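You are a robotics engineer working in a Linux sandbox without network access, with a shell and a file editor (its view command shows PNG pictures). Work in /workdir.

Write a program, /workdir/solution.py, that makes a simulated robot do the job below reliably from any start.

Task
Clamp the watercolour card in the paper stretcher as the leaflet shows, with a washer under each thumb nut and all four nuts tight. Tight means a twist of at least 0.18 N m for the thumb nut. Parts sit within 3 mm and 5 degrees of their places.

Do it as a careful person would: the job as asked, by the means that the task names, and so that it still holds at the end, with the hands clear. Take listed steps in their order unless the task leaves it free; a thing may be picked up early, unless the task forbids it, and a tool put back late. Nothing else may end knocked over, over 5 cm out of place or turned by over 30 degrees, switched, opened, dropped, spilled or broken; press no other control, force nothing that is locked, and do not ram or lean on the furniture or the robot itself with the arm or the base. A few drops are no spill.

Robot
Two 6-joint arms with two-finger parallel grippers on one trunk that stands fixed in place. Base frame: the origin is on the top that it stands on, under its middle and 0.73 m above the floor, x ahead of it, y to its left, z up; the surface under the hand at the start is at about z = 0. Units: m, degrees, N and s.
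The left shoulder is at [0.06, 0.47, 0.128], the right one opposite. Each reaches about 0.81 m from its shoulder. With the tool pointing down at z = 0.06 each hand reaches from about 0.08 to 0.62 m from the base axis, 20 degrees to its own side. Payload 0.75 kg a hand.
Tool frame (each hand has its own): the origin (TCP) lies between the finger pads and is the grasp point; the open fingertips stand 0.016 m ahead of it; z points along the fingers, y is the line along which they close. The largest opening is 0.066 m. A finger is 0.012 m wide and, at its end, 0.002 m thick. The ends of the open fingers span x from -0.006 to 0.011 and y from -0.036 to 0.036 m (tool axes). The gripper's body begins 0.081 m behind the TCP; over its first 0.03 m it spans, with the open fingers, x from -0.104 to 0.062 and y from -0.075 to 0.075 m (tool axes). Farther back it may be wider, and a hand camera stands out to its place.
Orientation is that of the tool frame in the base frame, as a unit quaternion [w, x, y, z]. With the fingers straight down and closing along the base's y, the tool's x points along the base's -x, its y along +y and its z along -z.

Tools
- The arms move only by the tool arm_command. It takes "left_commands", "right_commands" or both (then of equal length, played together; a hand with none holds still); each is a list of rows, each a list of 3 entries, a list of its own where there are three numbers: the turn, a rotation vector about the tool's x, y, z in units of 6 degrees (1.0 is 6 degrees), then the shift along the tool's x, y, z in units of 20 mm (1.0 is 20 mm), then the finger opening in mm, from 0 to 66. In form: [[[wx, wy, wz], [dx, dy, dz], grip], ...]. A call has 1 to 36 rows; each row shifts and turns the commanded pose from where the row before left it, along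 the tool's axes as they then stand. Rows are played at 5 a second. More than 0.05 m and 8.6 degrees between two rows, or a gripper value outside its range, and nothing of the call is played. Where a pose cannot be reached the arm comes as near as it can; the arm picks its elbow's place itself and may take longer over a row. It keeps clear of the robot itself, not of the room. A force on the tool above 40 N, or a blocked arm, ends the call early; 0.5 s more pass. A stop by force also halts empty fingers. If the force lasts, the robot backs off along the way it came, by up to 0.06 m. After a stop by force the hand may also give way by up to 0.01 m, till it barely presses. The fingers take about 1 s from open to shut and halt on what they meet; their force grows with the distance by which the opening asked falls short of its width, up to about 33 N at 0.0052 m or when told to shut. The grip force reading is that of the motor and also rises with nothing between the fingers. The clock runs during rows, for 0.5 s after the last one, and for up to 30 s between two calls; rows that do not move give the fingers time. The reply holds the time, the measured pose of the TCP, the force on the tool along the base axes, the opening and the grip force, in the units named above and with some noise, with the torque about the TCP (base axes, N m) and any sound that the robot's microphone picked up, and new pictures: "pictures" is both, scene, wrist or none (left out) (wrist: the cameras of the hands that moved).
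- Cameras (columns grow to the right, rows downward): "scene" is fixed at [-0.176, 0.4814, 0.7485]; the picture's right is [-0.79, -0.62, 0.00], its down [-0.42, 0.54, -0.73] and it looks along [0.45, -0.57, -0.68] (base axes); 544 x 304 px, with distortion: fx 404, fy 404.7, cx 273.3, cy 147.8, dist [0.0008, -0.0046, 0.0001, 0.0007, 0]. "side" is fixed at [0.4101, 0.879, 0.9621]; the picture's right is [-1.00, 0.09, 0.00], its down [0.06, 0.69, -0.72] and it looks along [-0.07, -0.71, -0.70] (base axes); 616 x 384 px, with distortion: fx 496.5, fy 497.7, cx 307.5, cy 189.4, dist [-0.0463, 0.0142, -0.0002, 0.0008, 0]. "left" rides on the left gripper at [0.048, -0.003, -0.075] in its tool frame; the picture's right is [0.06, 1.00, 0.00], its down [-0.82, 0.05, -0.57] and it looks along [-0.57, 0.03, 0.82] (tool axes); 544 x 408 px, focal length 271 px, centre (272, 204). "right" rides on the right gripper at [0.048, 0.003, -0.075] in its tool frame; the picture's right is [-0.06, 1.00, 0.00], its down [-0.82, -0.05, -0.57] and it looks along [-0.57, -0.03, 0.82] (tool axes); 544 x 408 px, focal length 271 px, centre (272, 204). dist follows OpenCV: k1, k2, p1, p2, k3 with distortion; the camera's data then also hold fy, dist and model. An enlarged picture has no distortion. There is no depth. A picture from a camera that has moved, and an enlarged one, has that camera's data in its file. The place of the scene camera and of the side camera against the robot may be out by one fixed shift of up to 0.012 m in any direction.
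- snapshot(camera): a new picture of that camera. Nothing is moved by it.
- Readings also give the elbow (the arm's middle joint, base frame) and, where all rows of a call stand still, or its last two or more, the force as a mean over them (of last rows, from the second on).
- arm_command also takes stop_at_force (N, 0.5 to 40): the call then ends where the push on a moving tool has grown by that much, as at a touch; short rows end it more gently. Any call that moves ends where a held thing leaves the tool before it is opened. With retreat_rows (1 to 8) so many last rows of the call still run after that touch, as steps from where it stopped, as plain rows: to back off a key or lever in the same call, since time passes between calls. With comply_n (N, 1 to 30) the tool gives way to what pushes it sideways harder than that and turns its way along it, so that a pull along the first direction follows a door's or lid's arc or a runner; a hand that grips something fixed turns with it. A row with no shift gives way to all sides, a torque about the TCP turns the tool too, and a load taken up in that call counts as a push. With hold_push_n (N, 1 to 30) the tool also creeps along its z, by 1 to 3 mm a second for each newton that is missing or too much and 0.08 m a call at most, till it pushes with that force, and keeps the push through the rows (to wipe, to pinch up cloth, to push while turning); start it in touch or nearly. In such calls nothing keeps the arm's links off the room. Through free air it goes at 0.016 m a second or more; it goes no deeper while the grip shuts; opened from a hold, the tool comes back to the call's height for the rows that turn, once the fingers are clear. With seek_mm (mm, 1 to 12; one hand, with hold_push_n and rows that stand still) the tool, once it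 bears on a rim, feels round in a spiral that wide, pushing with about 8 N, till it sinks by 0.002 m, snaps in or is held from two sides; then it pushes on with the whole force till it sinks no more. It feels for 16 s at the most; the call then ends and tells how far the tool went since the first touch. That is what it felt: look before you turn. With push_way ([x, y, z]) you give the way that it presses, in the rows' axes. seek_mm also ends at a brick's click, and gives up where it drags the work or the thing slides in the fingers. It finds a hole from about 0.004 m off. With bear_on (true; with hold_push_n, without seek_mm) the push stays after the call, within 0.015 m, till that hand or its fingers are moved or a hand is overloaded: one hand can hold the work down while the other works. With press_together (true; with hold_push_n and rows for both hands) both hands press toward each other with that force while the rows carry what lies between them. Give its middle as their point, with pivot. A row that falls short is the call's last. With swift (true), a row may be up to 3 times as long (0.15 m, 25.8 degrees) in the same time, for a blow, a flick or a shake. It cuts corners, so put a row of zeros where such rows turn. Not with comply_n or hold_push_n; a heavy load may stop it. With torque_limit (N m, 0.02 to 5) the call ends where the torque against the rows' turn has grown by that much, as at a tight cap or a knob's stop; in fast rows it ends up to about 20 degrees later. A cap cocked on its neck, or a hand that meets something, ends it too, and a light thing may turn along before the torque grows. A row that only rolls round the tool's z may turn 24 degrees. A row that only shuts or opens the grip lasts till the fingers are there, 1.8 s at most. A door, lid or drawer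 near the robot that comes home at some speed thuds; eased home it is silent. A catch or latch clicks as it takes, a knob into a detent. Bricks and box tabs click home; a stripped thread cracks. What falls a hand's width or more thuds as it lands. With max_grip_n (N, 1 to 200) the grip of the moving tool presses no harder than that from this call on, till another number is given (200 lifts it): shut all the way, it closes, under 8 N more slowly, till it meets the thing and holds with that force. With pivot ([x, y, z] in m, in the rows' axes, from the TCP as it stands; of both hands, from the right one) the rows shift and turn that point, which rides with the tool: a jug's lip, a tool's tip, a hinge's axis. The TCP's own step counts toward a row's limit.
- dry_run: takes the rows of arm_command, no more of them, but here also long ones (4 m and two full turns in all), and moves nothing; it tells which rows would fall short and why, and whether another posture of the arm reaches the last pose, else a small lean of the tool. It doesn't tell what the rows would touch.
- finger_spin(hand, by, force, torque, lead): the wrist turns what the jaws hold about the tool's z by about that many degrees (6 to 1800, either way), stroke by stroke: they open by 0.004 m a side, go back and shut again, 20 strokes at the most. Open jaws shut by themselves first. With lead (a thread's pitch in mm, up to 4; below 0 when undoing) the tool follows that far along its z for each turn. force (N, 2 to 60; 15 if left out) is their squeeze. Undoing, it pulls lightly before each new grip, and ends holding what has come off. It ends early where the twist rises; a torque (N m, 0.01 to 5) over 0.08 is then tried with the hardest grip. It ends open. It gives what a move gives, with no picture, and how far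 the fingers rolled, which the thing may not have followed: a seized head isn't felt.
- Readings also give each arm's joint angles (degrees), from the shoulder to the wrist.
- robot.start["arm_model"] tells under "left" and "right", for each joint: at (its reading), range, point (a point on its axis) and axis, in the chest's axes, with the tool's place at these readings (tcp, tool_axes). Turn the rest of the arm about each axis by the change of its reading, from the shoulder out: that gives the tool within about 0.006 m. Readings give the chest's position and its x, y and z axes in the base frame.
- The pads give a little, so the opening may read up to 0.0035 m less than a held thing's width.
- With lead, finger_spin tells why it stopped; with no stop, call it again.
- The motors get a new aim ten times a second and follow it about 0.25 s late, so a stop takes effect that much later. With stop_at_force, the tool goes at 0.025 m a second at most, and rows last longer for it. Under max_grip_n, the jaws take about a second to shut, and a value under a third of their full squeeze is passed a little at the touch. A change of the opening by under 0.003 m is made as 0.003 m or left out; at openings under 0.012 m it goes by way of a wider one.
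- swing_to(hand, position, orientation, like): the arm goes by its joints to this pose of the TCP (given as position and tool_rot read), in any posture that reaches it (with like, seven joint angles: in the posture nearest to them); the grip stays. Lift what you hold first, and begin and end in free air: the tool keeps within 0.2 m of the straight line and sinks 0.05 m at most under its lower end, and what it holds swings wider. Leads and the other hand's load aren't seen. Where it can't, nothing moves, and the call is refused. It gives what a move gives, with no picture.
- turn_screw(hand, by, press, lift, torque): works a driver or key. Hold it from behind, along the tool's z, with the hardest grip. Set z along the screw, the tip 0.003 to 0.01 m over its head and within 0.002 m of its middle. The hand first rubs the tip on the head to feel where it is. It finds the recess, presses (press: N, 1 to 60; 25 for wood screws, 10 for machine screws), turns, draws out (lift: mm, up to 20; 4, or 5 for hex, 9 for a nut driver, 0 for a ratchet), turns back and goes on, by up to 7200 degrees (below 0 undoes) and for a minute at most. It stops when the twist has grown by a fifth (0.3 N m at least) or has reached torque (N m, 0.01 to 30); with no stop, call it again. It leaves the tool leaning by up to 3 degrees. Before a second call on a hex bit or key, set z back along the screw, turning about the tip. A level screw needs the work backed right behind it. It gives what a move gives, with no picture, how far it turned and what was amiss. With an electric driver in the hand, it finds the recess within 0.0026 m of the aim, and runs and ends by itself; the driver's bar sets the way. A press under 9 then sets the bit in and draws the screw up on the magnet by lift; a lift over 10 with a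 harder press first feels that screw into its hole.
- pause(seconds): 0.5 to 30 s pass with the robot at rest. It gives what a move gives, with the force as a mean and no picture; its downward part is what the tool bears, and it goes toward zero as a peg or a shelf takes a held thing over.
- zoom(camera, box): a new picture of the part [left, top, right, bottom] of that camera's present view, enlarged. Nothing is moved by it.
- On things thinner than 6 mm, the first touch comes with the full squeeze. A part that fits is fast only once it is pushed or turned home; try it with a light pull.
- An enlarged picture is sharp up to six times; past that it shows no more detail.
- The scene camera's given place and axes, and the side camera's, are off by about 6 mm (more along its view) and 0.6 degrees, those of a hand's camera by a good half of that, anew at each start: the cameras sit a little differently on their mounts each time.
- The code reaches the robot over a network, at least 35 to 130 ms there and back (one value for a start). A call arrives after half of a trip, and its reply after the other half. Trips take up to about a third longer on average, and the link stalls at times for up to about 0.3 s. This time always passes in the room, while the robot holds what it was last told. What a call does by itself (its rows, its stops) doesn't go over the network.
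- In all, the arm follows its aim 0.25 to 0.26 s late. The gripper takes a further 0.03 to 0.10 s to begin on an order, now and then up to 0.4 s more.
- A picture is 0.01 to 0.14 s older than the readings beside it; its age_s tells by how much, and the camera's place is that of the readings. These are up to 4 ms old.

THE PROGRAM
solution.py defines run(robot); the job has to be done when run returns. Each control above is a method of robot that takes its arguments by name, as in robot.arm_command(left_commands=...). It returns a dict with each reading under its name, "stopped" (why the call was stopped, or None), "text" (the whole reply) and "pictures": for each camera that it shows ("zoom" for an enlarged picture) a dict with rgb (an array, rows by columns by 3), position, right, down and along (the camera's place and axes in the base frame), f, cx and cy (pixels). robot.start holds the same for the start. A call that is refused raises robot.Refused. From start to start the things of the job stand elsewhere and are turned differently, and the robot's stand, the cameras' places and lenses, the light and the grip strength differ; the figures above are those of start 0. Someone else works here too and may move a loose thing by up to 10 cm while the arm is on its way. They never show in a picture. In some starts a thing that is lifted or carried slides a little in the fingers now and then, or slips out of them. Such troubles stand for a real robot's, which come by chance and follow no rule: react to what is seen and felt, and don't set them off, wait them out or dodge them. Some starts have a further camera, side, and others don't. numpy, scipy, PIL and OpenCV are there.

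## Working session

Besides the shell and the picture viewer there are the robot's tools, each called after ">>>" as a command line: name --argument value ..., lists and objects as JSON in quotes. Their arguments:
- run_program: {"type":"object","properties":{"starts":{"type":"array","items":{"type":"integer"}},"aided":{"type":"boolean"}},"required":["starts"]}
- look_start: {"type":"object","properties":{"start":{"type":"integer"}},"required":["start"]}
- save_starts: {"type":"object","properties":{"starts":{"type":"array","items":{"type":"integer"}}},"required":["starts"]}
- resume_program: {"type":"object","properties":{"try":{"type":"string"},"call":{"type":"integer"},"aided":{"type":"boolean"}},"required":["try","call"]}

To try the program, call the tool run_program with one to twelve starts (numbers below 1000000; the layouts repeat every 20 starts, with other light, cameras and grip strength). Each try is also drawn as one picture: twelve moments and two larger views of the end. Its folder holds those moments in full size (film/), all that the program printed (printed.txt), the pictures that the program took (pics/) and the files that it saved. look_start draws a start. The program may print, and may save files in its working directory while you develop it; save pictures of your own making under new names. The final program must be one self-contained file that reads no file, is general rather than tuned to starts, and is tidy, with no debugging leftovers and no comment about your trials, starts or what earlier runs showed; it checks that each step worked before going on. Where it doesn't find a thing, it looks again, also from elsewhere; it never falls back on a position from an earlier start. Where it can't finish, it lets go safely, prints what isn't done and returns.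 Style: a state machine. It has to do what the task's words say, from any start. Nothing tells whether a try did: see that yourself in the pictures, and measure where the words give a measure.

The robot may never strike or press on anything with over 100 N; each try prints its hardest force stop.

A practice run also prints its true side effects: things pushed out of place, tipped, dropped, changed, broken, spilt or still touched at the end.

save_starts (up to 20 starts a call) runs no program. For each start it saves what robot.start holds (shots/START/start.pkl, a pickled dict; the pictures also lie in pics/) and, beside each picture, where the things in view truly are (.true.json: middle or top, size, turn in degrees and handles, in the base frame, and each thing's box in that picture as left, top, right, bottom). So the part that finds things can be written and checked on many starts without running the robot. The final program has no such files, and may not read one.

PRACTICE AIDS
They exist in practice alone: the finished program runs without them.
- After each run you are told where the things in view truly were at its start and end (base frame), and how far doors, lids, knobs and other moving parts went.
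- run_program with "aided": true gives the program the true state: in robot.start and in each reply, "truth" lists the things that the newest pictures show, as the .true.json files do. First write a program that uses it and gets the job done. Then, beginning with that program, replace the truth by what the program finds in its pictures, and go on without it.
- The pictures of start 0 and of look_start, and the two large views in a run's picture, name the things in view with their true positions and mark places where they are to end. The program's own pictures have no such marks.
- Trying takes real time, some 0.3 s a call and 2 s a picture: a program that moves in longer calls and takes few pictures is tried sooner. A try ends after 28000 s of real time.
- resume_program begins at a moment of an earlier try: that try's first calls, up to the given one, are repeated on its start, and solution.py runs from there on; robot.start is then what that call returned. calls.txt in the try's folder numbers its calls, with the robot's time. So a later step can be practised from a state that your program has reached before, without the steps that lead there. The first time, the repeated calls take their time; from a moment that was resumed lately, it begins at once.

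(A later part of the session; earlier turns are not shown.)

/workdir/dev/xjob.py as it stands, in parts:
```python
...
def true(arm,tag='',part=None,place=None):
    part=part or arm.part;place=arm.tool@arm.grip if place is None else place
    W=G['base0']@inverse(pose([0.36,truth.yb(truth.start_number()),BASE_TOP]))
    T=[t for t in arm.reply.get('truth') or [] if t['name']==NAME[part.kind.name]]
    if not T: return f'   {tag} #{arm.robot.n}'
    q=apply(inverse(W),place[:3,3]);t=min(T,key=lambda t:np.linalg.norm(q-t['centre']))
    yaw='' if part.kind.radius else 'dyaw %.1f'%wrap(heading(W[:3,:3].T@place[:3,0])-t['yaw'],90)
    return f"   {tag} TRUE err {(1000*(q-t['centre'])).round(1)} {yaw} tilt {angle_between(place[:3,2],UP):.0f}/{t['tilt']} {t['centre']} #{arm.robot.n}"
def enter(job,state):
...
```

```bash
cd /workdir; grep -vE "check |grip " runs/023_start6/out.txt | sed -e 's/TRUE err//' | cut -c1-210
```

```text
resumed /workdir/runs/022_start6/ck_345_783.1.pkl
[345 t=783 r=0 c=1] CHOOSE 
[345 t=783 r=0 c=1] VERIFY 
   base 0.44 0.23 89 [ 0.   -0.   -0.32  0.17 -0.48 -0.01]
   seated? 0.87 0.86 2 [ 0.09  0.44  0.   -0.64  0.03  6.24]      [-1.3 -0.   0.6]  tilt 0/0 [0.278, -0.171, 0.07] #347
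[347 t=788 r=2 c=1] TIGHTEN 
   stance right cost 0 lean 0
   stroke None [-1.89  0.89 -0.36] gap 23.2 [ 3.4  4.8 -0.2] 0.10 0.09      [-0.6 -0.2  6. ]  tilt 180/0 [0.276, -0.17, 0.069] #353
   stroke None [-2.24 -1.04  0.18] gap 24.7 [0.2 1.  0. ] 0.11 0.04      [-0.9 -1.1  6.5]  tilt 180/0 [0.276, -0.171, 0.069] #357
   stroke None [-2.23 -0.51  0.29] gap 23.0 [2.  1.7 0.1] 0.11 0.05      [-0.9 -0.6  7.6]  tilt 180/0 [0.276, -0.171, 0.068] #361
   stroke None [-2.35 -0.52  0.37] gap 24.9 [ 1.6  1.4 -0.6] 0.08 0.11      [-1.  -0.6  8.7]  tilt 180/0 [0.276, -0.171, 0.067] #365
   stroke None [-2.52 -1.22  0.9 ] gap 23.2 [1.2 0.2 0.2] 0.11 0.06      [-1.2 -1.3 10.2]  tilt 180/0 [0.276, -0.171, 0.066] #369
   stroke None [-2.34 -0.82  0.98] gap 24.9 [ 0.7  0.2 -0.2] 0.06 0.11      [-1.  -0.9 11.3]  tilt 180/0 [0.276, -0.171, 0.065] #373
   stroke None [-2.36 -0.53  1.06] gap 23.2 [ 1.4  1.4 -0.4] 0.08 0.08      [-1.   0.4 12.4]  tilt 180/0 [0.276, -0.172, 0.064] #377
   stroke stopped in row 16 (right hand): the torque grew by the amount asked; the commanded pose is now the measured one [-2.92 -0.92  1.38] gap 23.2 [ 0.1  0.2 -0.2] -0.26 0.10      [-1.6 -1.  12.7]  tilt 180
   pull [ 0.    0.14  0.16  0.09 -0.16 -0.02  0.07] friction 0.08 [ 4.75 -1.78 -0.04] gap 22.6      [ 5.4 -1.4 13.4]  tilt 180/0 [0.276, -0.171, 0.064] #392
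   pull [ 0.    0.2   0.24  0.18  0.18 -0.02  0.03] friction 0.08 [ 4.26 -1.76 -0.02] gap 22.2      [ 5.3 -1.5 12.6]  tilt 179/0 [0.276, -0.171, 0.064] #402
   pull [ 0.    0.22  0.3   0.32  0.29  0.24  0.2  -0.04] friction 0.08 [ 4.66 -1.35 -0.22] gap 23.2      [ 4.1 -1.4 11.5]  tilt 180/0 [0.276, -0.171, 0.064] #412
   more None 0.09 [ 2.13 -0.34  0.16] gap 22.4 [([0.276, -0.171, 0.064], 87.0)] []
   more None 0.12 [ 2.85 -1.2  -0.1 ] gap 22.0 [([0.276, -0.171, 0.064], 87.0)] []
   more None 0.19 [ 3.35 -1.59  0.09] gap 22.0 [([0.276, -0.171, 0.064], 86.0)] []
   more None 0.25 [ 3.89 -2.6   0.  ] gap 21.7 [([0.276, -0.171, 0.064], 86.0)] []
[418 t=976 r=225 c=2] VERIFY 
   base 0.74 0.35 46 [-0.    0.   -0.25 -1.19  0.22  0.  ]
   seated? 0.86 0.82 2 [-0.49  0.67 -0.   -0.05 -0.92  0.64]      [-0.4 -0.4  1. ]  tilt 1/0 [0.276, -0.171, 0.064] #420
[420 t=981 r=228 c=3] CHOOSE 
[420 t=981 r=228 c=3] INSPECT thumb nut [512. 107.  20.]
   inspect thumb nut [510.81 107.1   20.35] tilt 0 0.90 [0.9  0.91]
[423 t=994 r=234 c=4] PLAN 
   move left cost 5 seat 3 pitch 10 [ 1.78  0.   10.96] [438.79  58.93  70.34]
[423 t=994 r=234 c=4] TAKE 
   at grasp [ 0.42 -0.07 -0.19  0.2   1.26 -0.81] [ 0.5 -0.2  1.5]
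   shut gap 24.5
   lifted  [-0.8  0.5  0.6]  tilt 1/0 [0.512, 0.105, 0.045] #429
[429 t=1004 r=242 c=4] SEAT 
   base 0.97 0.42 30 [ 0.   -0.   -0.24 -0.15 -0.97  0.  ]
   dab 0 [0. 0. 0. 0. 0. 0.]
   over [ 0.14 -0.1  -0.11 -0.11  0.21 -1.1 ] [ 3.6 -4.4 -1.6]
   lower [ 3.34  3.97  0.48  0.64 -0.4  -0.17] [ 1.5 -1.7  2. ]      [-0.3  0.   0.7]  tilt 5/5 [0.442, 0.053, 0.073] #435
   lower [0.07 0.26 0.26 0.   0.25 0.01] [-3.3  2.6  1.7]      [0.  0.7 0.9]  tilt 0/0 [0.441, 0.053, 0.07] #436
   lower [0.18 0.2  0.09 0.04 0.34 0.56] [-5.1  6.6  2.9]      [0.  0.8 0.9]  tilt 0/0 [0.441, 0.053, 0.07] #437
[439 t=1016 r=253 c=5] VERIFY 
   base 0.91 0.85 135 [ 0.   -0.    0.12  0.38 -0.78  0.  ]
   seated? 0.85 0.82 2 [-0.05  0.08  0.    0.11  0.34  5.92]      [0.3 0.2 0.3]  tilt 0/0 [0.441, 0.053, 0.07] #441
[441 t=1022 r=256 c=5] TIGHTEN 
   stance left cost 7 lean 0
   stroke None [ 0.51  0.79 -2.89] gap 21.5 [-5.4  3.9 -1.3] 0.11 0.07      [0.7 0.6 3.5]  tilt 180/0 [0.441, 0.053, 0.069] #449
   stroke None [ 0.72  0.9  -1.39] gap 24.7 [-5.7  5.8 -0.4] 0.07 0.08      [ 0.9 -0.3  6. ]  tilt 180/0 [0.441, 0.054, 0.068] #453
   stroke None [ 1.32  1.3  -1.6 ] gap 23.2 [-6.9  9.3 -0.8] 0.08 0.11      [1.5 0.1 5.7]  tilt 180/0 [0.441, 0.054, 0.068] #458
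   stroke None [ 2.82  1.1  -1.43] gap 23.2 [ 4.8 -4.6  0.5] 0.09 0.06      [ 3.  -1.1  6.9]  tilt 180/0 [0.441, 0.055, 0.067] #463
   stroke None [ 5.31  2.39 -1.28] gap 22.6 [-1.9  4.7 -1.4] 0.10 0.04      [ 6.5 -1.8  8.1]  tilt 179/0 [0.44, 0.057, 0.066] #467
   stroke stopped in row 7 (left hand): the held thing left the tool; the commanded pose is now the measured one [-12.   -10.3    1.04] gap 0.0 [-2.7 -2.5  0.2] 0.09 0.09      [-14.8 -12.5  10.4]  tilt 180/0 [0
TROUBLE the fingers slid off a thumb nut
[471 t=1104 r=337 c=6] RECOVER 
[473 t=1106 r=338 c=6] CHOOSE 
[473 t=1106 r=338 c=6] VERIFY 
   base 0.83 0.00 108 [-0.   -0.   -0.1   2.47  3.17 -0.01]
   seated? 0.88 0.85 2 [-0.22 -0.08  0.    0.14  0.04  1.92]      [-0.   0.9  0.3]  tilt 0/0 [0.444, 0.055, 0.066] #475
[475 t=1112 r=341 c=6] TIGHTEN 
   stance left cost 7 lean 0
   stroke None [-0.95 -0.03  0.91] gap 24.5 [ 3.4 -5.7  6.9] 0.12 0.07      [-1.1  0.8 11.2]  tilt 180/0 [0.444, 0.055, 0.065] #482
   stroke None [ 0.15 -0.23  0.98] gap 23.2 [-6.4  4.7 -0.3] 0.12 0.09      [-0.   0.6 12.3]  tilt 180/0 [0.444, 0.055, 0.064] #486
   stroke stopped in row 20 (left hand): the torque grew by the amount asked; the commanded pose is now the measured one [2.44 1.85 0.16] gap 23.2 [ 1.2 -1.3  0.5] -0.26 0.05      [ 1.3  2.7 11.5]  tilt 180/0 [
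   pull [ 0.    0.16  0.22  0.2   0.13  0.15  0.06  0.06 -0.04  0.    0.12  0.23  0.27  0.29  0.26  0.23  0.08] friction 0.08 [-3.59 -3.18 -0.86] gap 23.6      [-3.7 -2.6 11.2]  tilt 180/0 [0.445, 0.055, 0.064]
[514 t=1200 r=439 c=7] VERIFY 
   base 0.94 0.06 100 [-0.   -0.   -0.29  0.19  0.   -0.  ]
   seated? 0.87 0.83 2 [-0.08  0.2   0.    0.23 -0.21 -0.48]      [-0.2  0.2 -0.1]  tilt 0/0 [0.445, 0.055, 0.064] #516
[516 t=1206 r=441 c=7] CHOOSE 
[516 t=1206 r=441 c=7] INSPECT thumb nut [139. 162.   9.]
   inspect thumb nut [139.16 162.54   9.78] tilt 0 0.92 [0.92 0.92]
[519 t=1219 r=447 c=8] PLAN 
   move left cost 10 seat 1 pitch 10 [ 0.91  0.   10.96] [278.69  61.99  70.32]
[519 t=1219 r=448 c=8] TAKE 
   at grasp [-0.03  0.31 -0.21 -0.85  0.32  0.32] [0.1 0.2 2.9]
   shut gap 24.9
   lifted  [-0.2  0.1  1.8]  tilt 1/0 [0.141, 0.16, 0.038] #525
[525 t=1233 r=454 c=8] SEAT 
   base 0.95 0.00 19 [ 0.    0.    0.1   0.22 -0.76  0.  ]
   dab 0 [0. 0. 0. 0. 0. 0.]
   over [ 0.04  0.13 -0.12 -0.46 -0.27 -0.76] [ 4.8 -7.7 -1.6]
   lower [ 0.1   0.08 -0.16 -0.17  0.    3.19] [0.  0.7 3.6]      [-0.5  0.8  2. ]  tilt 0/1 [0.281, 0.056, 0.075] #532
   dab 1 [-0.    0.   -0.3   0.3  -0.14  0.  ]
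   lower [ 1.43 -0.02  0.14 -0.24  0.77 -0.68] [-0.3  1.7 -3.2]      [-0.3  0.4  1.6]  tilt 1/1 [0.281, 0.057, 0.081] #533
   over [ 0.05 -0.02  0.05  0.18  0.34  0.25] [ 2.2 -3.9 -1.8]
   lower [-0.77 -0.03  0.07  0.28 -1.06  5.07] [ 1.5 -1.2  8. ]      [0.2 0.6 1.9]  tilt 1/2 [0.281, 0.055, 0.077] #537
   dab 2 [-0.    0.    0.26  0.1   0.72 -0.  ]
   lower [-0.18 -0.23 -0.05  0.04 -1.04  1.22] [ 1.5 -3.8 -1.2]      [-0.2  0.4  1.5]  tilt 0/2 [0.281, 0.056, 0.083] #538
   over [ 0.18  0.07  0.1  -0.98  2.2  -0.96] [ 4.3 -8.3 -1.1]
   lower [-3.08 -3.05  0.08 -0.04 -0.66 -0.85] [-1.   0.9  1.3]      [ 0.7 -1.2 -0. ]  tilt 4/2 [0.28, 0.058, 0.073] #546
   lower [ 1.02  0.63 -0.03 -0.24  0.11  0.81] [ 0.5 -2.6  5.3]      [-0.5  0.6  1.6]  tilt 1/0 [0.281, 0.057, 0.07] #547
   lower [ 1.19  0.94 -0.02 -0.37 -0.23  1.6 ] [-3.6  7.7 -2.7]      [-0.7  0.3  1.9]  tilt 2/0 [0.281, 0.057, 0.07] #548
[550 t=1264 r=481 c=10] VERIFY 
   base 0.89 0.85 147 [ 0.    0.   -0.16  0.24 -0.04  0.01]
   seated? 0.86 0.86 2 [-0.5   0.   -0.    0.02  0.22  6.18]      [0.2 0.2 0.5]  tilt 0/0 [0.281, 0.057, 0.07] #552
[552 t=1271 r=484 c=10] TIGHTEN 
   stance left cost 0 lean 0
   stroke None [-0.44  0.31 -3.28] gap 21.3 [-1.1 -0.9  1.2] 0.10 0.07      [-0.3  0.3  3.1]  tilt 180/0 [0.281, 0.057, 0.069] #557
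   stroke None [ 3.87 -1.68  0.33] gap 23.2 [ 1.8 -3.3 -1.2] 0.12 0.10      [ 4.  -1.7  6.7]  tilt 179/0 [0.281, 0.057, 0.069] #563
   stroke None [ 0.87 -0.08  0.41] gap 24.7 [ 0.2 -0.3  2.9] 0.07 0.05      [ 1.1 -0.1  7.7]  tilt 180/0 [0.281, 0.057, 0.068] #568
   stroke None [ 1.27 -0.28 -0.49] gap 23.0 [ 1.3 -0.4  2.9] 0.05 0.05      [ 1.4 -0.3  7.8]  tilt 180/0 [0.281, 0.057, 0.067] #572
   stroke None [ 3.26 -1.78 -1.34] gap 23.0 [ 0.6  0.9 -0.1] 0.10 0.05      [ 3.4 -1.8  8. ]  tilt 180/0 [0.281, 0.057, 0.066] #576
   stroke None [ 0.87 -0.49 -1.69] gap 24.9 [ 0.5  0.2 -0.1] 0.10 0.05      [ 1.  -0.5  8.6]  tilt 180/0 [0.281, 0.057, 0.065] #580
   stroke None [ 0.27 -0.59 -2.07] gap 23.2 [ 0.9 -0.9  0.3] 0.13 0.10      [ 0.4 -0.6  9.3]  tilt 180/0 [0.281, 0.057, 0.064] #584
   stroke stopped in row 18 (left hand): the torque grew by the amount asked; the commanded pose is now the measured one [ 0.45  2.   -2.05] gap 23.2 [ 0.6 -0.7  0.6] -0.22 0.07      [0.6 3.  9.3]  tilt 179/0 [
   pull [0.   0.2  0.24 0.27 0.31 0.38] friction 0.06 [-0.4  -1.1   0.39] gap 23.8      [-0.2 -0.4 10.4]  tilt 180/0 [0.281, 0.056, 0.064] #598
[600 t=1412 r=613 c=11] VERIFY 
   base 0.93 0.81 56 [-0.    0.   -0.04 -0.22 -0.3   0.  ]
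   seated? 0.89 0.87 2 [0.11 0.04 0.   0.05 0.23 0.07]      [0.1 0.9 0.4]  tilt 0/0 [0.281, 0.056, 0.064] #602
[602 t=1418 r=615 c=11] CHOOSE 
[602 t=1418 r=615 c=11] INSPECT thumb nut [175. 246.   9.]
   inspect thumb nut [174.01 245.45   9.62] tilt 0 0.91 [0.91 0.9 ]
[604 t=1428 r=619 c=12] PLAN 
   move left cost 37 seat None pitch 10 [ 0.91  0.   10.96] [225.93  48.89  21.83]
[604 t=1428 r=619 c=12] TAKE 
   at grasp [ 0.1   0.15  0.24  1.22 -0.03  0.03] [ 0.3 -0.9  2.1]
   shut gap 24.3
   lifted  [-0.2  0.4  1.8]  tilt 1/0 [0.177, 0.242, 0.038] #609
[609 t=1436 r=624 c=13] PUT_DOWN 
   put down  [-0.7  0.4  2.4]  tilt 0/2 [0.229, 0.044, 0.02] #612
[614 t=1445 r=630 c=13] INSPECT thumb nut [226.  49.  22.]
   inspect thumb nut [226.92  48.47  21.65] tilt 0 0.90 [0.89 0.91]
[616 t=1454 r=635 c=15] PLAN 
   move right cost 7 seat 2 pitch 0 [ 1.  0. 11.] [ 439.45 -167.59   70.34]
[616 t=1454 r=635 c=15] TAKE 
   at grasp [ 0.46  0.01 -0.15  0.01  1.42  1.17] [0.6 1.4 2.8]
   shut gap 23.2
   lifted  [-1.1 -0.8  1.3]  tilt 1/1 [0.227, 0.044, 0.045] #624
[624 t=1478 r=644 c=15] SEAT 
   base 0.76 0.00 14 [ 0.    0.   -0.22 -0.38 -0.55 -0.  ]
   dab 0 [0. 0. 0. 0. 0. 0.]
   over [ 0.03 -0.01  0.06  0.07  0.17 -0.46] [0.6 0.3 1.9]
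   lower [ 0.24 -0.17  0.08 -0.55 -0.53  0.2 ] [0.8 0.9 2. ]      [-0.8 -1.1  1. ]  tilt 0/0 [0.441, -0.172, 0.073] #628
   lower [ 0.09  0.04 -0.12 -0.45 -0.67  0.3 ] [-2.6 -0.3  4.1]      [-0.7 -1.3  1.1]  tilt 0/0 [0.441, -0.172, 0.07] #629
   lower [ 0.08 -0.02 -0.11 -0.65 -0.87  0.62] [-3.2 -2.7  2.2]      [-0.9 -1.5  1. ]  tilt 0/0 [0.441, -0.172, 0.07] #630
[632 t=1489 r=654 c=16] VERIFY 
   base 0.91 0.36 23 [-0.   -0.   -0.05 -0.25 -0.07 -0.  ]
   seated? 0.85 0.75 2 [ 0.24 -1.07 -0.    0.6  -0.25  5.94]      [ 0.  -1.   0.3]  tilt 1/0 [0.441, -0.172, 0.07] #634
[634 t=1495 r=657 c=16] TIGHTEN 
   stance right cost 0 lean 0
   stroke None [-0.48 -0.47  1.78] gap 21.5 [5.7 2.4 1.1] 0.07 0.08      [-1.1 -1.2  3.1]  tilt 180/4 [0.441, -0.172, 0.074] #640
   stroke None [-2.44 -3.05 -3.07] gap 23.2 [-2.  -2.5  0.7] 0.10 0.07      [-2.  -2.8  3.3]  tilt 179/0 [0.44, -0.173, 0.069] #645
   stroke None [-1.77 -0.39 -0.42] gap 21.7 [-0.8  0.2 -1.5] 0.07 0.04      [-0.4 -0.2  3.9]  tilt 180/1 [0.439, -0.173, 0.071] #650
TROUBLE the fingers missed a thumb nut
[653 t=1555 r=708 c=16] RECOVER 
[655 t=1557 r=708 c=17] CHOOSE 
[655 t=1557 r=708 c=17] VERIFY 
   base 0.33 0.04 99 [-0.   -0.   -0.52 -1.95 -1.73  0.  ]
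   seated? 0.16 0.04 2 [-1.04  1.72  0.    1.34  0.83  3.6 ]      [13.8  6.1 -1.1]  tilt 2/0 [0.428, -0.178, 0.069] #657
   base 0.03 0.00 83 [ 0.    0.   -0.18 -0.04 -1.56 -0.  ]
   seated? 0.22 0.07 2 [-0.51  0.83 -0.    1.51  0.88  4.81]      [13.9  6.1  0.2]  tilt 1/0 [0.428, -0.178, 0.069] #659
TROUBLE the thumb nut is not at its place
[659 t=1574 r=715 c=17] RECOVER 
[659 t=1574 r=715 c=17] CHOOSE 
[659 t=1574 r=715 c=17] VERIFY 
   base 0.34 0.01 108 [-0.   -0.   -0.47 -2.29 -2.01  0.  ]
   seated? 0.18 0.05 2 [0.07 2.05 0.   1.72 0.81 5.59]      [14.1  6.1  0.9]  tilt 2/0 [0.428, -0.178, 0.069] #661
   base 0.06 0.00 27 [ 0.    0.   -0.14 -0.02 -1.03 -0.  ]
   seated? 0.18 0.05 2 [-1.    0.96 -0.    1.86  0.78  4.46]      [14.3  6.  -0.2]  tilt 1/0 [0.428, -0.178, 0.069] #663
TROUBLE the thumb nut is not at its place
[663 t=1592 r=722 c=18] RECOVER 
[663 t=1592 r=722 c=18] CHOOSE 
[663 t=1592 r=722 c=18] VERIFY 
   base 0.23 0.00 23 [ 0.    0.   -0.19 -0.05 -1.85 -0.  ]
   seated? 0.19 0.05 2 [0.06 1.61 0.   1.41 0.4  5.91]      [13.8  5.6  1.3]  tilt 2/0 [0.428, -0.178, 0.069] #665
   base 0.23 0.06 260 [ 0.    0.   -0.24 -0.4  -0.77 -0.  ]
   seated? 0.20 0.07 2 [-0.48  0.75  0.    1.02  1.01  3.83]      [13.4  6.3 -0.8]  tilt 1/0 [0.428, -0.178, 0.069] #667
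TROUBLE the thumb nut is not at its place
[667 t=1606 r=728 c=19] RECOVER 
[667 t=1606 r=728 c=19] CHOOSE 
[667 t=1606 r=728 c=19] VERIFY 
   base 0.13 0.01 113 [-0.   -0.   -0.38 -0.08  0.95  0.  ]
   seated? 0.25 0.11 2 [ 0.75  0.71 -0.   -0.94  0.69 10.08]      [11.5  5.9  5.4]  tilt 1/0 [0.428, -0.178, 0.069] #669
   base 0.25 0.00 49 [ 0.    0.   -0.27 -0.01 -2.72 -0.  ]
   seated? 0.18 0.05 2 [-0.26  1.66  0.    1.72  0.77  6.65]      [14.1  6.   2. ]  tilt 2/0 [0.428, -0.178, 0.069] #671
TROUBLE the thumb nut is not at its place
[671 t=1622 r=735 c=20] RECOVER 
[672 t=1623 r=735 c=20] CHOOSE 
[672 t=1623 r=735 c=20] VERIFY 
   base 0.16 0.04 115 [ 0.   -0.   -0.25 -1.81 -1.22 -0.  ]
   seated? 0.21 0.07 2 [-0.63  1.93  0.    1.58  0.75  4.77]      [14.   6.   0.1]  tilt 2/0 [0.428, -0.178, 0.069] #675
   base 0.53 0.07 146 [-0.    0.   -1.68 -0.24 -0.36  0.01]
   seated? 0.33 0.07 2 [-0.31 -3.34 -0.   -2.17 -0.1   6.3 ]      [6.6 2.5 1.6]  tilt 3/0 [0.428, -0.178, 0.069] #677
TROUBLE the thumb nut is not at its place
[677 t=1647 r=744 c=21] RECOVER 
[677 t=1647 r=744 c=21] CHOOSE 
[677 t=1647 r=744 c=21] VERIFY 
   base 0.43 0.29 189 [-0.    0.    0.07  1.13 -0.74 -0.  ]
   seated? 0.44 0.15 2 [-0.41 -0.77  0.   -3.68 -0.51  6.69]      [5.1 2.1 2. ]  tilt 1/0 [0.428, -0.178, 0.069] #679
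   base 0.26 0.00 44 [-0.   -0.   -0.55 -1.21 -2.07  0.  ]
   seated? 0.29 0.07 2 [ 0.8   0.57  0.    0.14 -0.63  4.53]      [ 8.9  2.  -0.1]  tilt 1/0 [0.428, -0.178, 0.069] #682
TROUBLE the thumb nut is not at its place
[682 t=1669 r=752 c=22] RECOVER 
[682 t=1669 r=752 c=22] CHOOSE 
[682 t=1669 r=752 c=22] VERIFY 
   base 0.02 0.00 39 [ 0.   -0.    0.09  0.21  0.48  0.  ]
   seated? 0.28 0.03 2 [ 0.02  0.08 -0.   -0.64 -0.85  4.95]      [8.1 1.7 0.3]  tilt 0/0 [0.428, -0.178, 0.069] #684
   base 0.58 0.13 187 [-0.   -0.   -1.32  0.08 -0.32  0.01]
   seated? 0.91 0.89 2 [ 0.12  0.49  0.   -6.12  0.03  5.05]      [0.  0.6 0.4]  tilt 0/0 [0.428, -0.178, 0.069] #686
[686 t=1686 r=758 c=23] TIGHTEN 
   stance right cost 0 lean 0
   stroke None [-2.31  3.09 -1.17] gap 22.0 [ 0.7 -0.2  1.1] 0.09 0.08      [0.8 6.6 5.2]  tilt 180/0 [0.431, -0.181, 0.069] #691
   stroke None [-0.43  0.26  1.03] gap 21.9 [ 3.2  4.1 -0.2] 0.06 0.09      [1.7 6.8 7.4]  tilt 180/1 [0.432, -0.184, 0.069] #696
   stroke None [ 0.59 -0.63 -1.31] gap 23.2 [4.4 0.2 2.6] 0.07 0.08      [-0.3  3.9  6.1]  tilt 180/0 [0.435, -0.182, 0.068] #701
   stroke None [ 1.76 -1.51  0.78] gap 23.0 [ 1.5  0.8 -0.8] 0.08 0.06      [-1.1  2.   8.1]  tilt 180/0 [0.437, -0.181, 0.068] #707
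   stroke None [ 1.03 -4.76 -0.13] gap 24.7 [ 0.6 -1.8  1.7] 0.12 0.07      [-0.8 -1.2  9.2]  tilt 180/0 [0.436, -0.181, 0.066] #712
   stroke None [-1.34 -7.55 -3.01] gap 23.9 [-0.5 -3.6  2.5] 0.18 0.09      [-1.2 -3.   7.4]  tilt 179/0 [0.434, -0.182, 0.065] #716
   stroke stopped in row 5 (right hand): the torque grew by the amount asked; the commanded pose is now the measured one [ 0.37 -5.37 -0.48] gap 23.2 [1.5 0.4 1.1] -0.29 0.07      [-0.5 -0.8  9.9]  tilt 179/0 [
   pull [0.   0.27 0.21 0.23 0.08 0.01 0.01] friction 0.08 [ 3.3  -3.47  0.39] gap 22.4      [ 4.9 -3.3 11.1]  tilt 179/0 [0.435, -0.181, 0.065] #733
   pull [ 0.    0.3   0.26  0.32  0.29  0.23  0.15 -0.09] friction 0.08 [ 4.16 -2.75 -0.23] gap 23.4      [ 3.5 -3.   9.7]  tilt 179/0 [0.435, -0.181, 0.065] #744
[746 t=1831 r=884 c=24] VERIFY 
   base 0.76 0.65 47 [-0.   -0.   -0.14  1.15 -3.44  0.01]
   seated? 0.85 0.81 2 [-0.46 -0.53 -0.   -0.04  0.05  1.55]      [-0.  -0.   0.9]  tilt 1/0 [0.435, -0.181, 0.065] #749
[749 t=1848 r=890 c=25] CHOOSE 
END [] 8
```

```bash
cd /workdir && wc -l dev/src/* && cat dev/src/00_head.py dev/src/50_arm.py
```

```text
    55 dev/src/00_head.py
    99 dev/src/10_geometry.py
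   193 dev/src/20_shapes.py
   243 dev/src/30_vision.py
   129 dev/src/40_kinematics.py
   212 dev/src/50_arm.py
    39 dev/src/55_room.py
   111 dev/src/58_parts.py
   136 dev/src/60_finding.py
   193 dev/src/70_cell.py
   173 dev/src/72_eyes.py
   161 dev/src/75_plan.py
   175 dev/src/80_hands.py
   147 dev/src/82_card.py
    76 dev/src/85_nuts.py
   179 dev/src/90_job.py
  2321 total
"""Clamp the watercolour card in the paper stretcher."""

from contextlib import suppress
from functools import lru_cache
from itertools import product

import cv2
import numpy as np
from scipy.spatial.transform import Rotation

# Sizes of the kit (m).
SKIN = 0.0003
BOARD_TOP = 0.012
BOARD_HALF = (0.16, 0.41)
BASE_HALF = (0.100, 0.130)
BASE_TOP = 0.036
BASE_THICK = 0.018
RECESS_HALF = (0.077, 0.108)
STUD_RADIUS = 0.003
STUD_HEIGHT = 0.033
LONG_SPAN = 0.226
SHORT_SPAN = 0.164
STUDS = np.array([[x * SHORT_SPAN / 2, y * LONG_SPAN / 2, 0.0] for x in (-1, 1) for y in (-1, 1)])
BAR_WIDTH = 0.026
BAR_THICK = 0.016
BAR_HOLE = 0.0035
BEVEL = 0.00012
LAP_PLAY = 0.0005
CARD_HALF = (0.074, 0.105)
CARD_THICK = 0.002
WASHER_RADIUS = 0.010
WASHER_HOLE = 0.0035
WASHER_THICK = 0.004
NUT_RADIUS = 0.01265
NUT_BOSS = 0.0076
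NUT_HOLE = 0.0031
NUT_HEIGHT = 0.016
NUT_HEAD = 0.011
THREAD_LENGTH = 0.006
SEATED = 0.003

# The robot.
GAMMA = 1.35
WAIST_INWARD = 75.5
WAIST_OUTWARD = 60.0
WIDE_OPEN = 0.066
TIP = 0.016
TIP_SEEN = 0.0172
TIP_WIDTH = 0.010
TIP_MIDDLE = 0.003
FINGER_ROOM = 0.012
HOVER = 0.03
LENS = (0.048, 0.0, -0.075)


# ---------------------------------------------------------------- an arm

class Trouble(Exception):
    """A step did not go as planned."""


class Arm:
    """One arm with its fingers and its camera. All poses here are true ones, after calibration.

    The joints are soft and have friction, so each is commanded ahead of where it should stand:
    by its droop under gravity, and by half its dead band in the way it is going.
    """

    BAND = np.radians([0.27, 0.6, 0.42, 0.1, 0.17, 0.3])
    DROOP = np.radians([0, -2.4, -2.1, 0, 0, 0])
    STRIDE = np.radians([3.5, 3.5, 4, 6, 6, 7])

    def __init__(self, robot, name):
        self.robot, self.name = robot, name
        start = robot.start
        picture = start["pictures"][name]
        self.chain = Chain(start["arm_model"][name], start["chest position"])
        self.calibration = Calibration(self.chain, inverse(self.reading(start)) @ picture_pose(picture))
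        self.gains = white_gains(picture["rgb"])
        self.opening = WIDE_OPEN
        self.command, self.anchored = None, False
        self.bias, self.way = np.zeros(6), np.zeros(6)
        self.sightings = []
        self.part = self.grip = self.width = None
        self.note(start)
        self.frame = self.view()

    def reading(self, reply):
        w, x, y, z = reply[self.name + "_tool_rot"]
        return pose(reply[self.name + "_position"], Rotation.from_quat([x, y, z, w]).as_matrix())

    def note(self, reply):
        """Takes in a reply; the camera's pose is finer than the other readings."""
        self.reply = reply
        self.picture = (reply.get("pictures") or {}).get(self.name)
        read = self.reading(reply)
        if self.picture is not None:
            read = picture_pose(self.picture) @ inverse(self.calibration.lens)
        self.joints = self.chain.solve(read)
        self.gap = reply[self.name + "_finger_gap"]
        self.force = np.array(reply[self.name + "_force"], float)
        self.torque = np.array(reply[self.name + "_ft_torque"], float)

    @property
    def tool(self):
        return self.calibration.tool(self.joints)

    def solids(self):
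        """The hand and the forearm as boxes, for the other arm to keep clear of."""
        fore = self.chain.frames(self.joints)[1]
        middle = apply(self.tool, -self.chain.hand * UP) - fore[:, 2] * self.chain.fore / 2
        return hand_solids(self.tool) + [solid(pose(middle, fore), (0, 0, self.chain.fore / 2 + 0.04), 0.05)]

    def solve(self, tool, room=0.0):
        """The joints for a pose, or None where it is out of reach."""
        joints = self.calibration.joints(tool)
        return joints if self.chain.room(joints) >= room else None

    def strain(self, tools):
        """How awkward each of a stack of poses is; inf where it is out of reach."""
        errors = self.calibration.errors
        return self.chain.strain(self.chain.solve(inverse(self.calibration.mounting(errors)) @ tools) - errors[:6])

    def reach(self, tool):
        joints = self.solve(tool, -1.0)
        if joints is None:
            raise Trouble(f"the {self.name} arm cannot reach that far")
        return joints

    def effort(self, joints):
        """How far it is to these joints, in degrees of the slowest one."""
        return np.degrees(np.abs((joints - self.joints) * self.STRIDE[0] / self.STRIDE).max())

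    def droop(self, joints):
        return self.DROOP * self.chain.levers(joints) + self.bias

    def anchor(self):
        """Gives the arm an absolute command where it stands, so that rows can count from it."""
        self.command, self.way = self.joints + self.droop(self.joints), np.zeros(6)
        self.anchored = True
        aim = self.chain.forward(self.command)
        x, y, z, w = Rotation.from_matrix(aim[:3, :3]).as_quat().tolist()
        self.note(self.robot.swing_to(hand=self.name, position=aim[:3, 3].tolist(), orientation=[w, x, y, z],
                                      like=list(self.reply[self.name + "_joint angles"])))

    def row(self, start, end):
        step = inverse(start) @ end
        return [(np.degrees(rotvec(step[:3, :3])) / 6).tolist(), (step[:3, 3] / 0.02).tolist(),
                1000 * float(np.clip(self.opening, 0, WIDE_OPEN))]

    def send(self, aims, look=False, **options):
        """Sends commanded poses as rows. Returns why the arm stopped early, or None."""
        rows = [self.row(*pair) for pair in zip(aims, aims[1:])]
        for first in range(0, len(rows), 36):
            pictures = {"pictures": "wrist"} if look and first + 36 >= len(rows) else {}
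            self.note(self.robot.arm_command(**{self.name + "_commands": rows[first:first + 36]},
                                             **pictures, **options))
            cause = self.reply["stopped"] or ("out of reach" if "out of reach" in self.reply["text"] else None)
            if cause:
                self.command, self.way = self.joints + self.droop(self.joints), np.zeros(6)
                self.anchored = False
                if self.part and "left the tool" in cause:
                    self.lose()
                return cause
        return None

    def lose(self):
        """Takes note that the held part has slipped out, and lies somewhere below."""
        place = self.tool @ self.grip
        self.part.place = pose(np.r_[place[:2, 3], 0.025], about(UP, heading(place[:3, 0])))
        self.part = None

    def play(self, commands, rest=1, **options):
        """Goes through joint commands, and rests for some rows."""
        aims = [self.chain.forward(self.command)]
        for command in commands:
            aims += between(aims[-1], self.chain.forward(command), 0.045, 8.3)
            self.command = command
        return self.send(aims + aims[-1:] * rest, **options)

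    def roll(self, degrees, stride, rest=0, **options):
        """Sets the fingers, then turns the last joint alone."""
        angles = np.linspace(0, degrees, int(abs(degrees) / stride) + 2)
        start = self.chain.forward(self.command)
        self.command = self.command + np.radians([0, 0, 0, 0, 0, degrees])
        return self.send([start @ pose(axes=about(UP, angle)) for angle in [0, *angles] + [degrees] * rest], **options)

    def telling(self, change):
        """The part of a change of the joints that moves the tool; a nearly straight elbow hardly does."""
        here = self.chain.forward(self.joints)
        slopes = np.array([difference(self.chain.forward(self.joints + step), here) / 1e-6
                           for step in 1e-6 * np.eye(6)]) * (0.1, 0.1, 0.1, 1, 1, 1)
        normal = slopes @ slopes.T
        return np.linalg.solve(normal + 0.02 ** 2 * np.eye(6), normal @ change)

    def follow(self, path, free=True, **options):
        """Takes the joints along a path; in free air, the miss at its end corrects the droop."""
        commands, last = [], self.joints
        for joints in path:
            self.way = np.where(np.abs(joints - last) > np.radians(0.04), np.sign(joints - last), self.way)
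            last = joints
            commands.append(joints + self.droop(joints) + self.BAND * self.way)
        cause = self.play(commands, **options)
        if free and not cause:
            self.bias += 0.5 * self.telling(last - self.joints)
        return cause

    def steps(self, start, end):
        count = int(np.abs((end - start) / self.STRIDE).max()) + 1
        return [start + (end - start) * share for share in np.linspace(0, 1, count + 1)[1:]]

    def glide(self, *targets, stride=0.015, **options):
        """Moves the tool along straight lines."""
        tools = [tool for pair in zip((self.tool, *targets), targets) for tool in between(*pair, stride, 5)]
        cause = self.follow([self.reach(tool) for tool in tools], **options)
        if cause:
            raise Trouble(f"the {self.name} arm was stopped: {cause}")

    def miss(self, target, marks):
        """How far the worst of some points of the tool is from its place: sideways, and in height."""
        off = apply(target, marks) - apply(self.tool, marks)
        return np.hypot(off[:, 0], off[:, 1]).max(), np.abs(off[:, 2]).max()

    def settle(self, target, marks, sideways=0.0007, height=0.002, tries=6):
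        """Nudges the tool until those points of it are in their places."""
        goal = self.reach(target)
        for attempt in range(tries):
            if np.all(np.divide(self.miss(target, marks), (sideways, height)) < 1 + 0.12 * attempt):
                return
            self.follow([self.joints + self.telling(goal - self.joints)], look=True)

    def set_fingers(self, opening, **options):
        """Opens or shuts the fingers where the hand stands."""
        self.opening = opening
        return self.play([], rest=2, **options)

    def shot(self):
        """The newest picture with the joints and the opening that go with it."""
        if self.picture is None:
            self.play([], look=True)
        return self.picture, self.joints, self.gap

    def view(self, shot=None):
        """A picture with the camera's true pose and the fingers masked out."""
        picture, joints, gap = shot or self.shot()
        tool = self.calibration.tool(joints)
        view = View(picture, self.gains, tool @ self.calibration.eye())
        for side in (-1, 1):
            near, far, back, inner = finger_edges(gap - 0.002, side)
            near, outward = near + (0.001, 0, 0.0007), side * 0.3 * LEFT
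            corners = [near, near + side * 0.002 * LEFT, near + 0.028 * back, near + 0.028 * back + outward,
                       far + 0.075 * inner + outward, far + 0.075 * inner, far]
            cv2.fillPoly(view.blind, [view.project(apply(tool, corners)).astype(np.int32)], 1)
        return view

    def sees(self, tool, points):
        """Which points the camera would show past the open fingers with the tool in this pose."""
        local = apply(inverse(tool @ self.calibration.eye()), points)
        return self.frame.shows(self.frame.project(apply(self.frame.camera, local)), 8)

    def aimed(self, axes, point, row, distance):
        """The tool's pose with these axes whose camera has the point on a row of its picture."""
        eye = self.calibration.eye()
        ray = eye[:3, :3] @ unit([0, row, 1])
        return pose(point - axes @ (eye[:3, 3] + distance * ray), axes)
```

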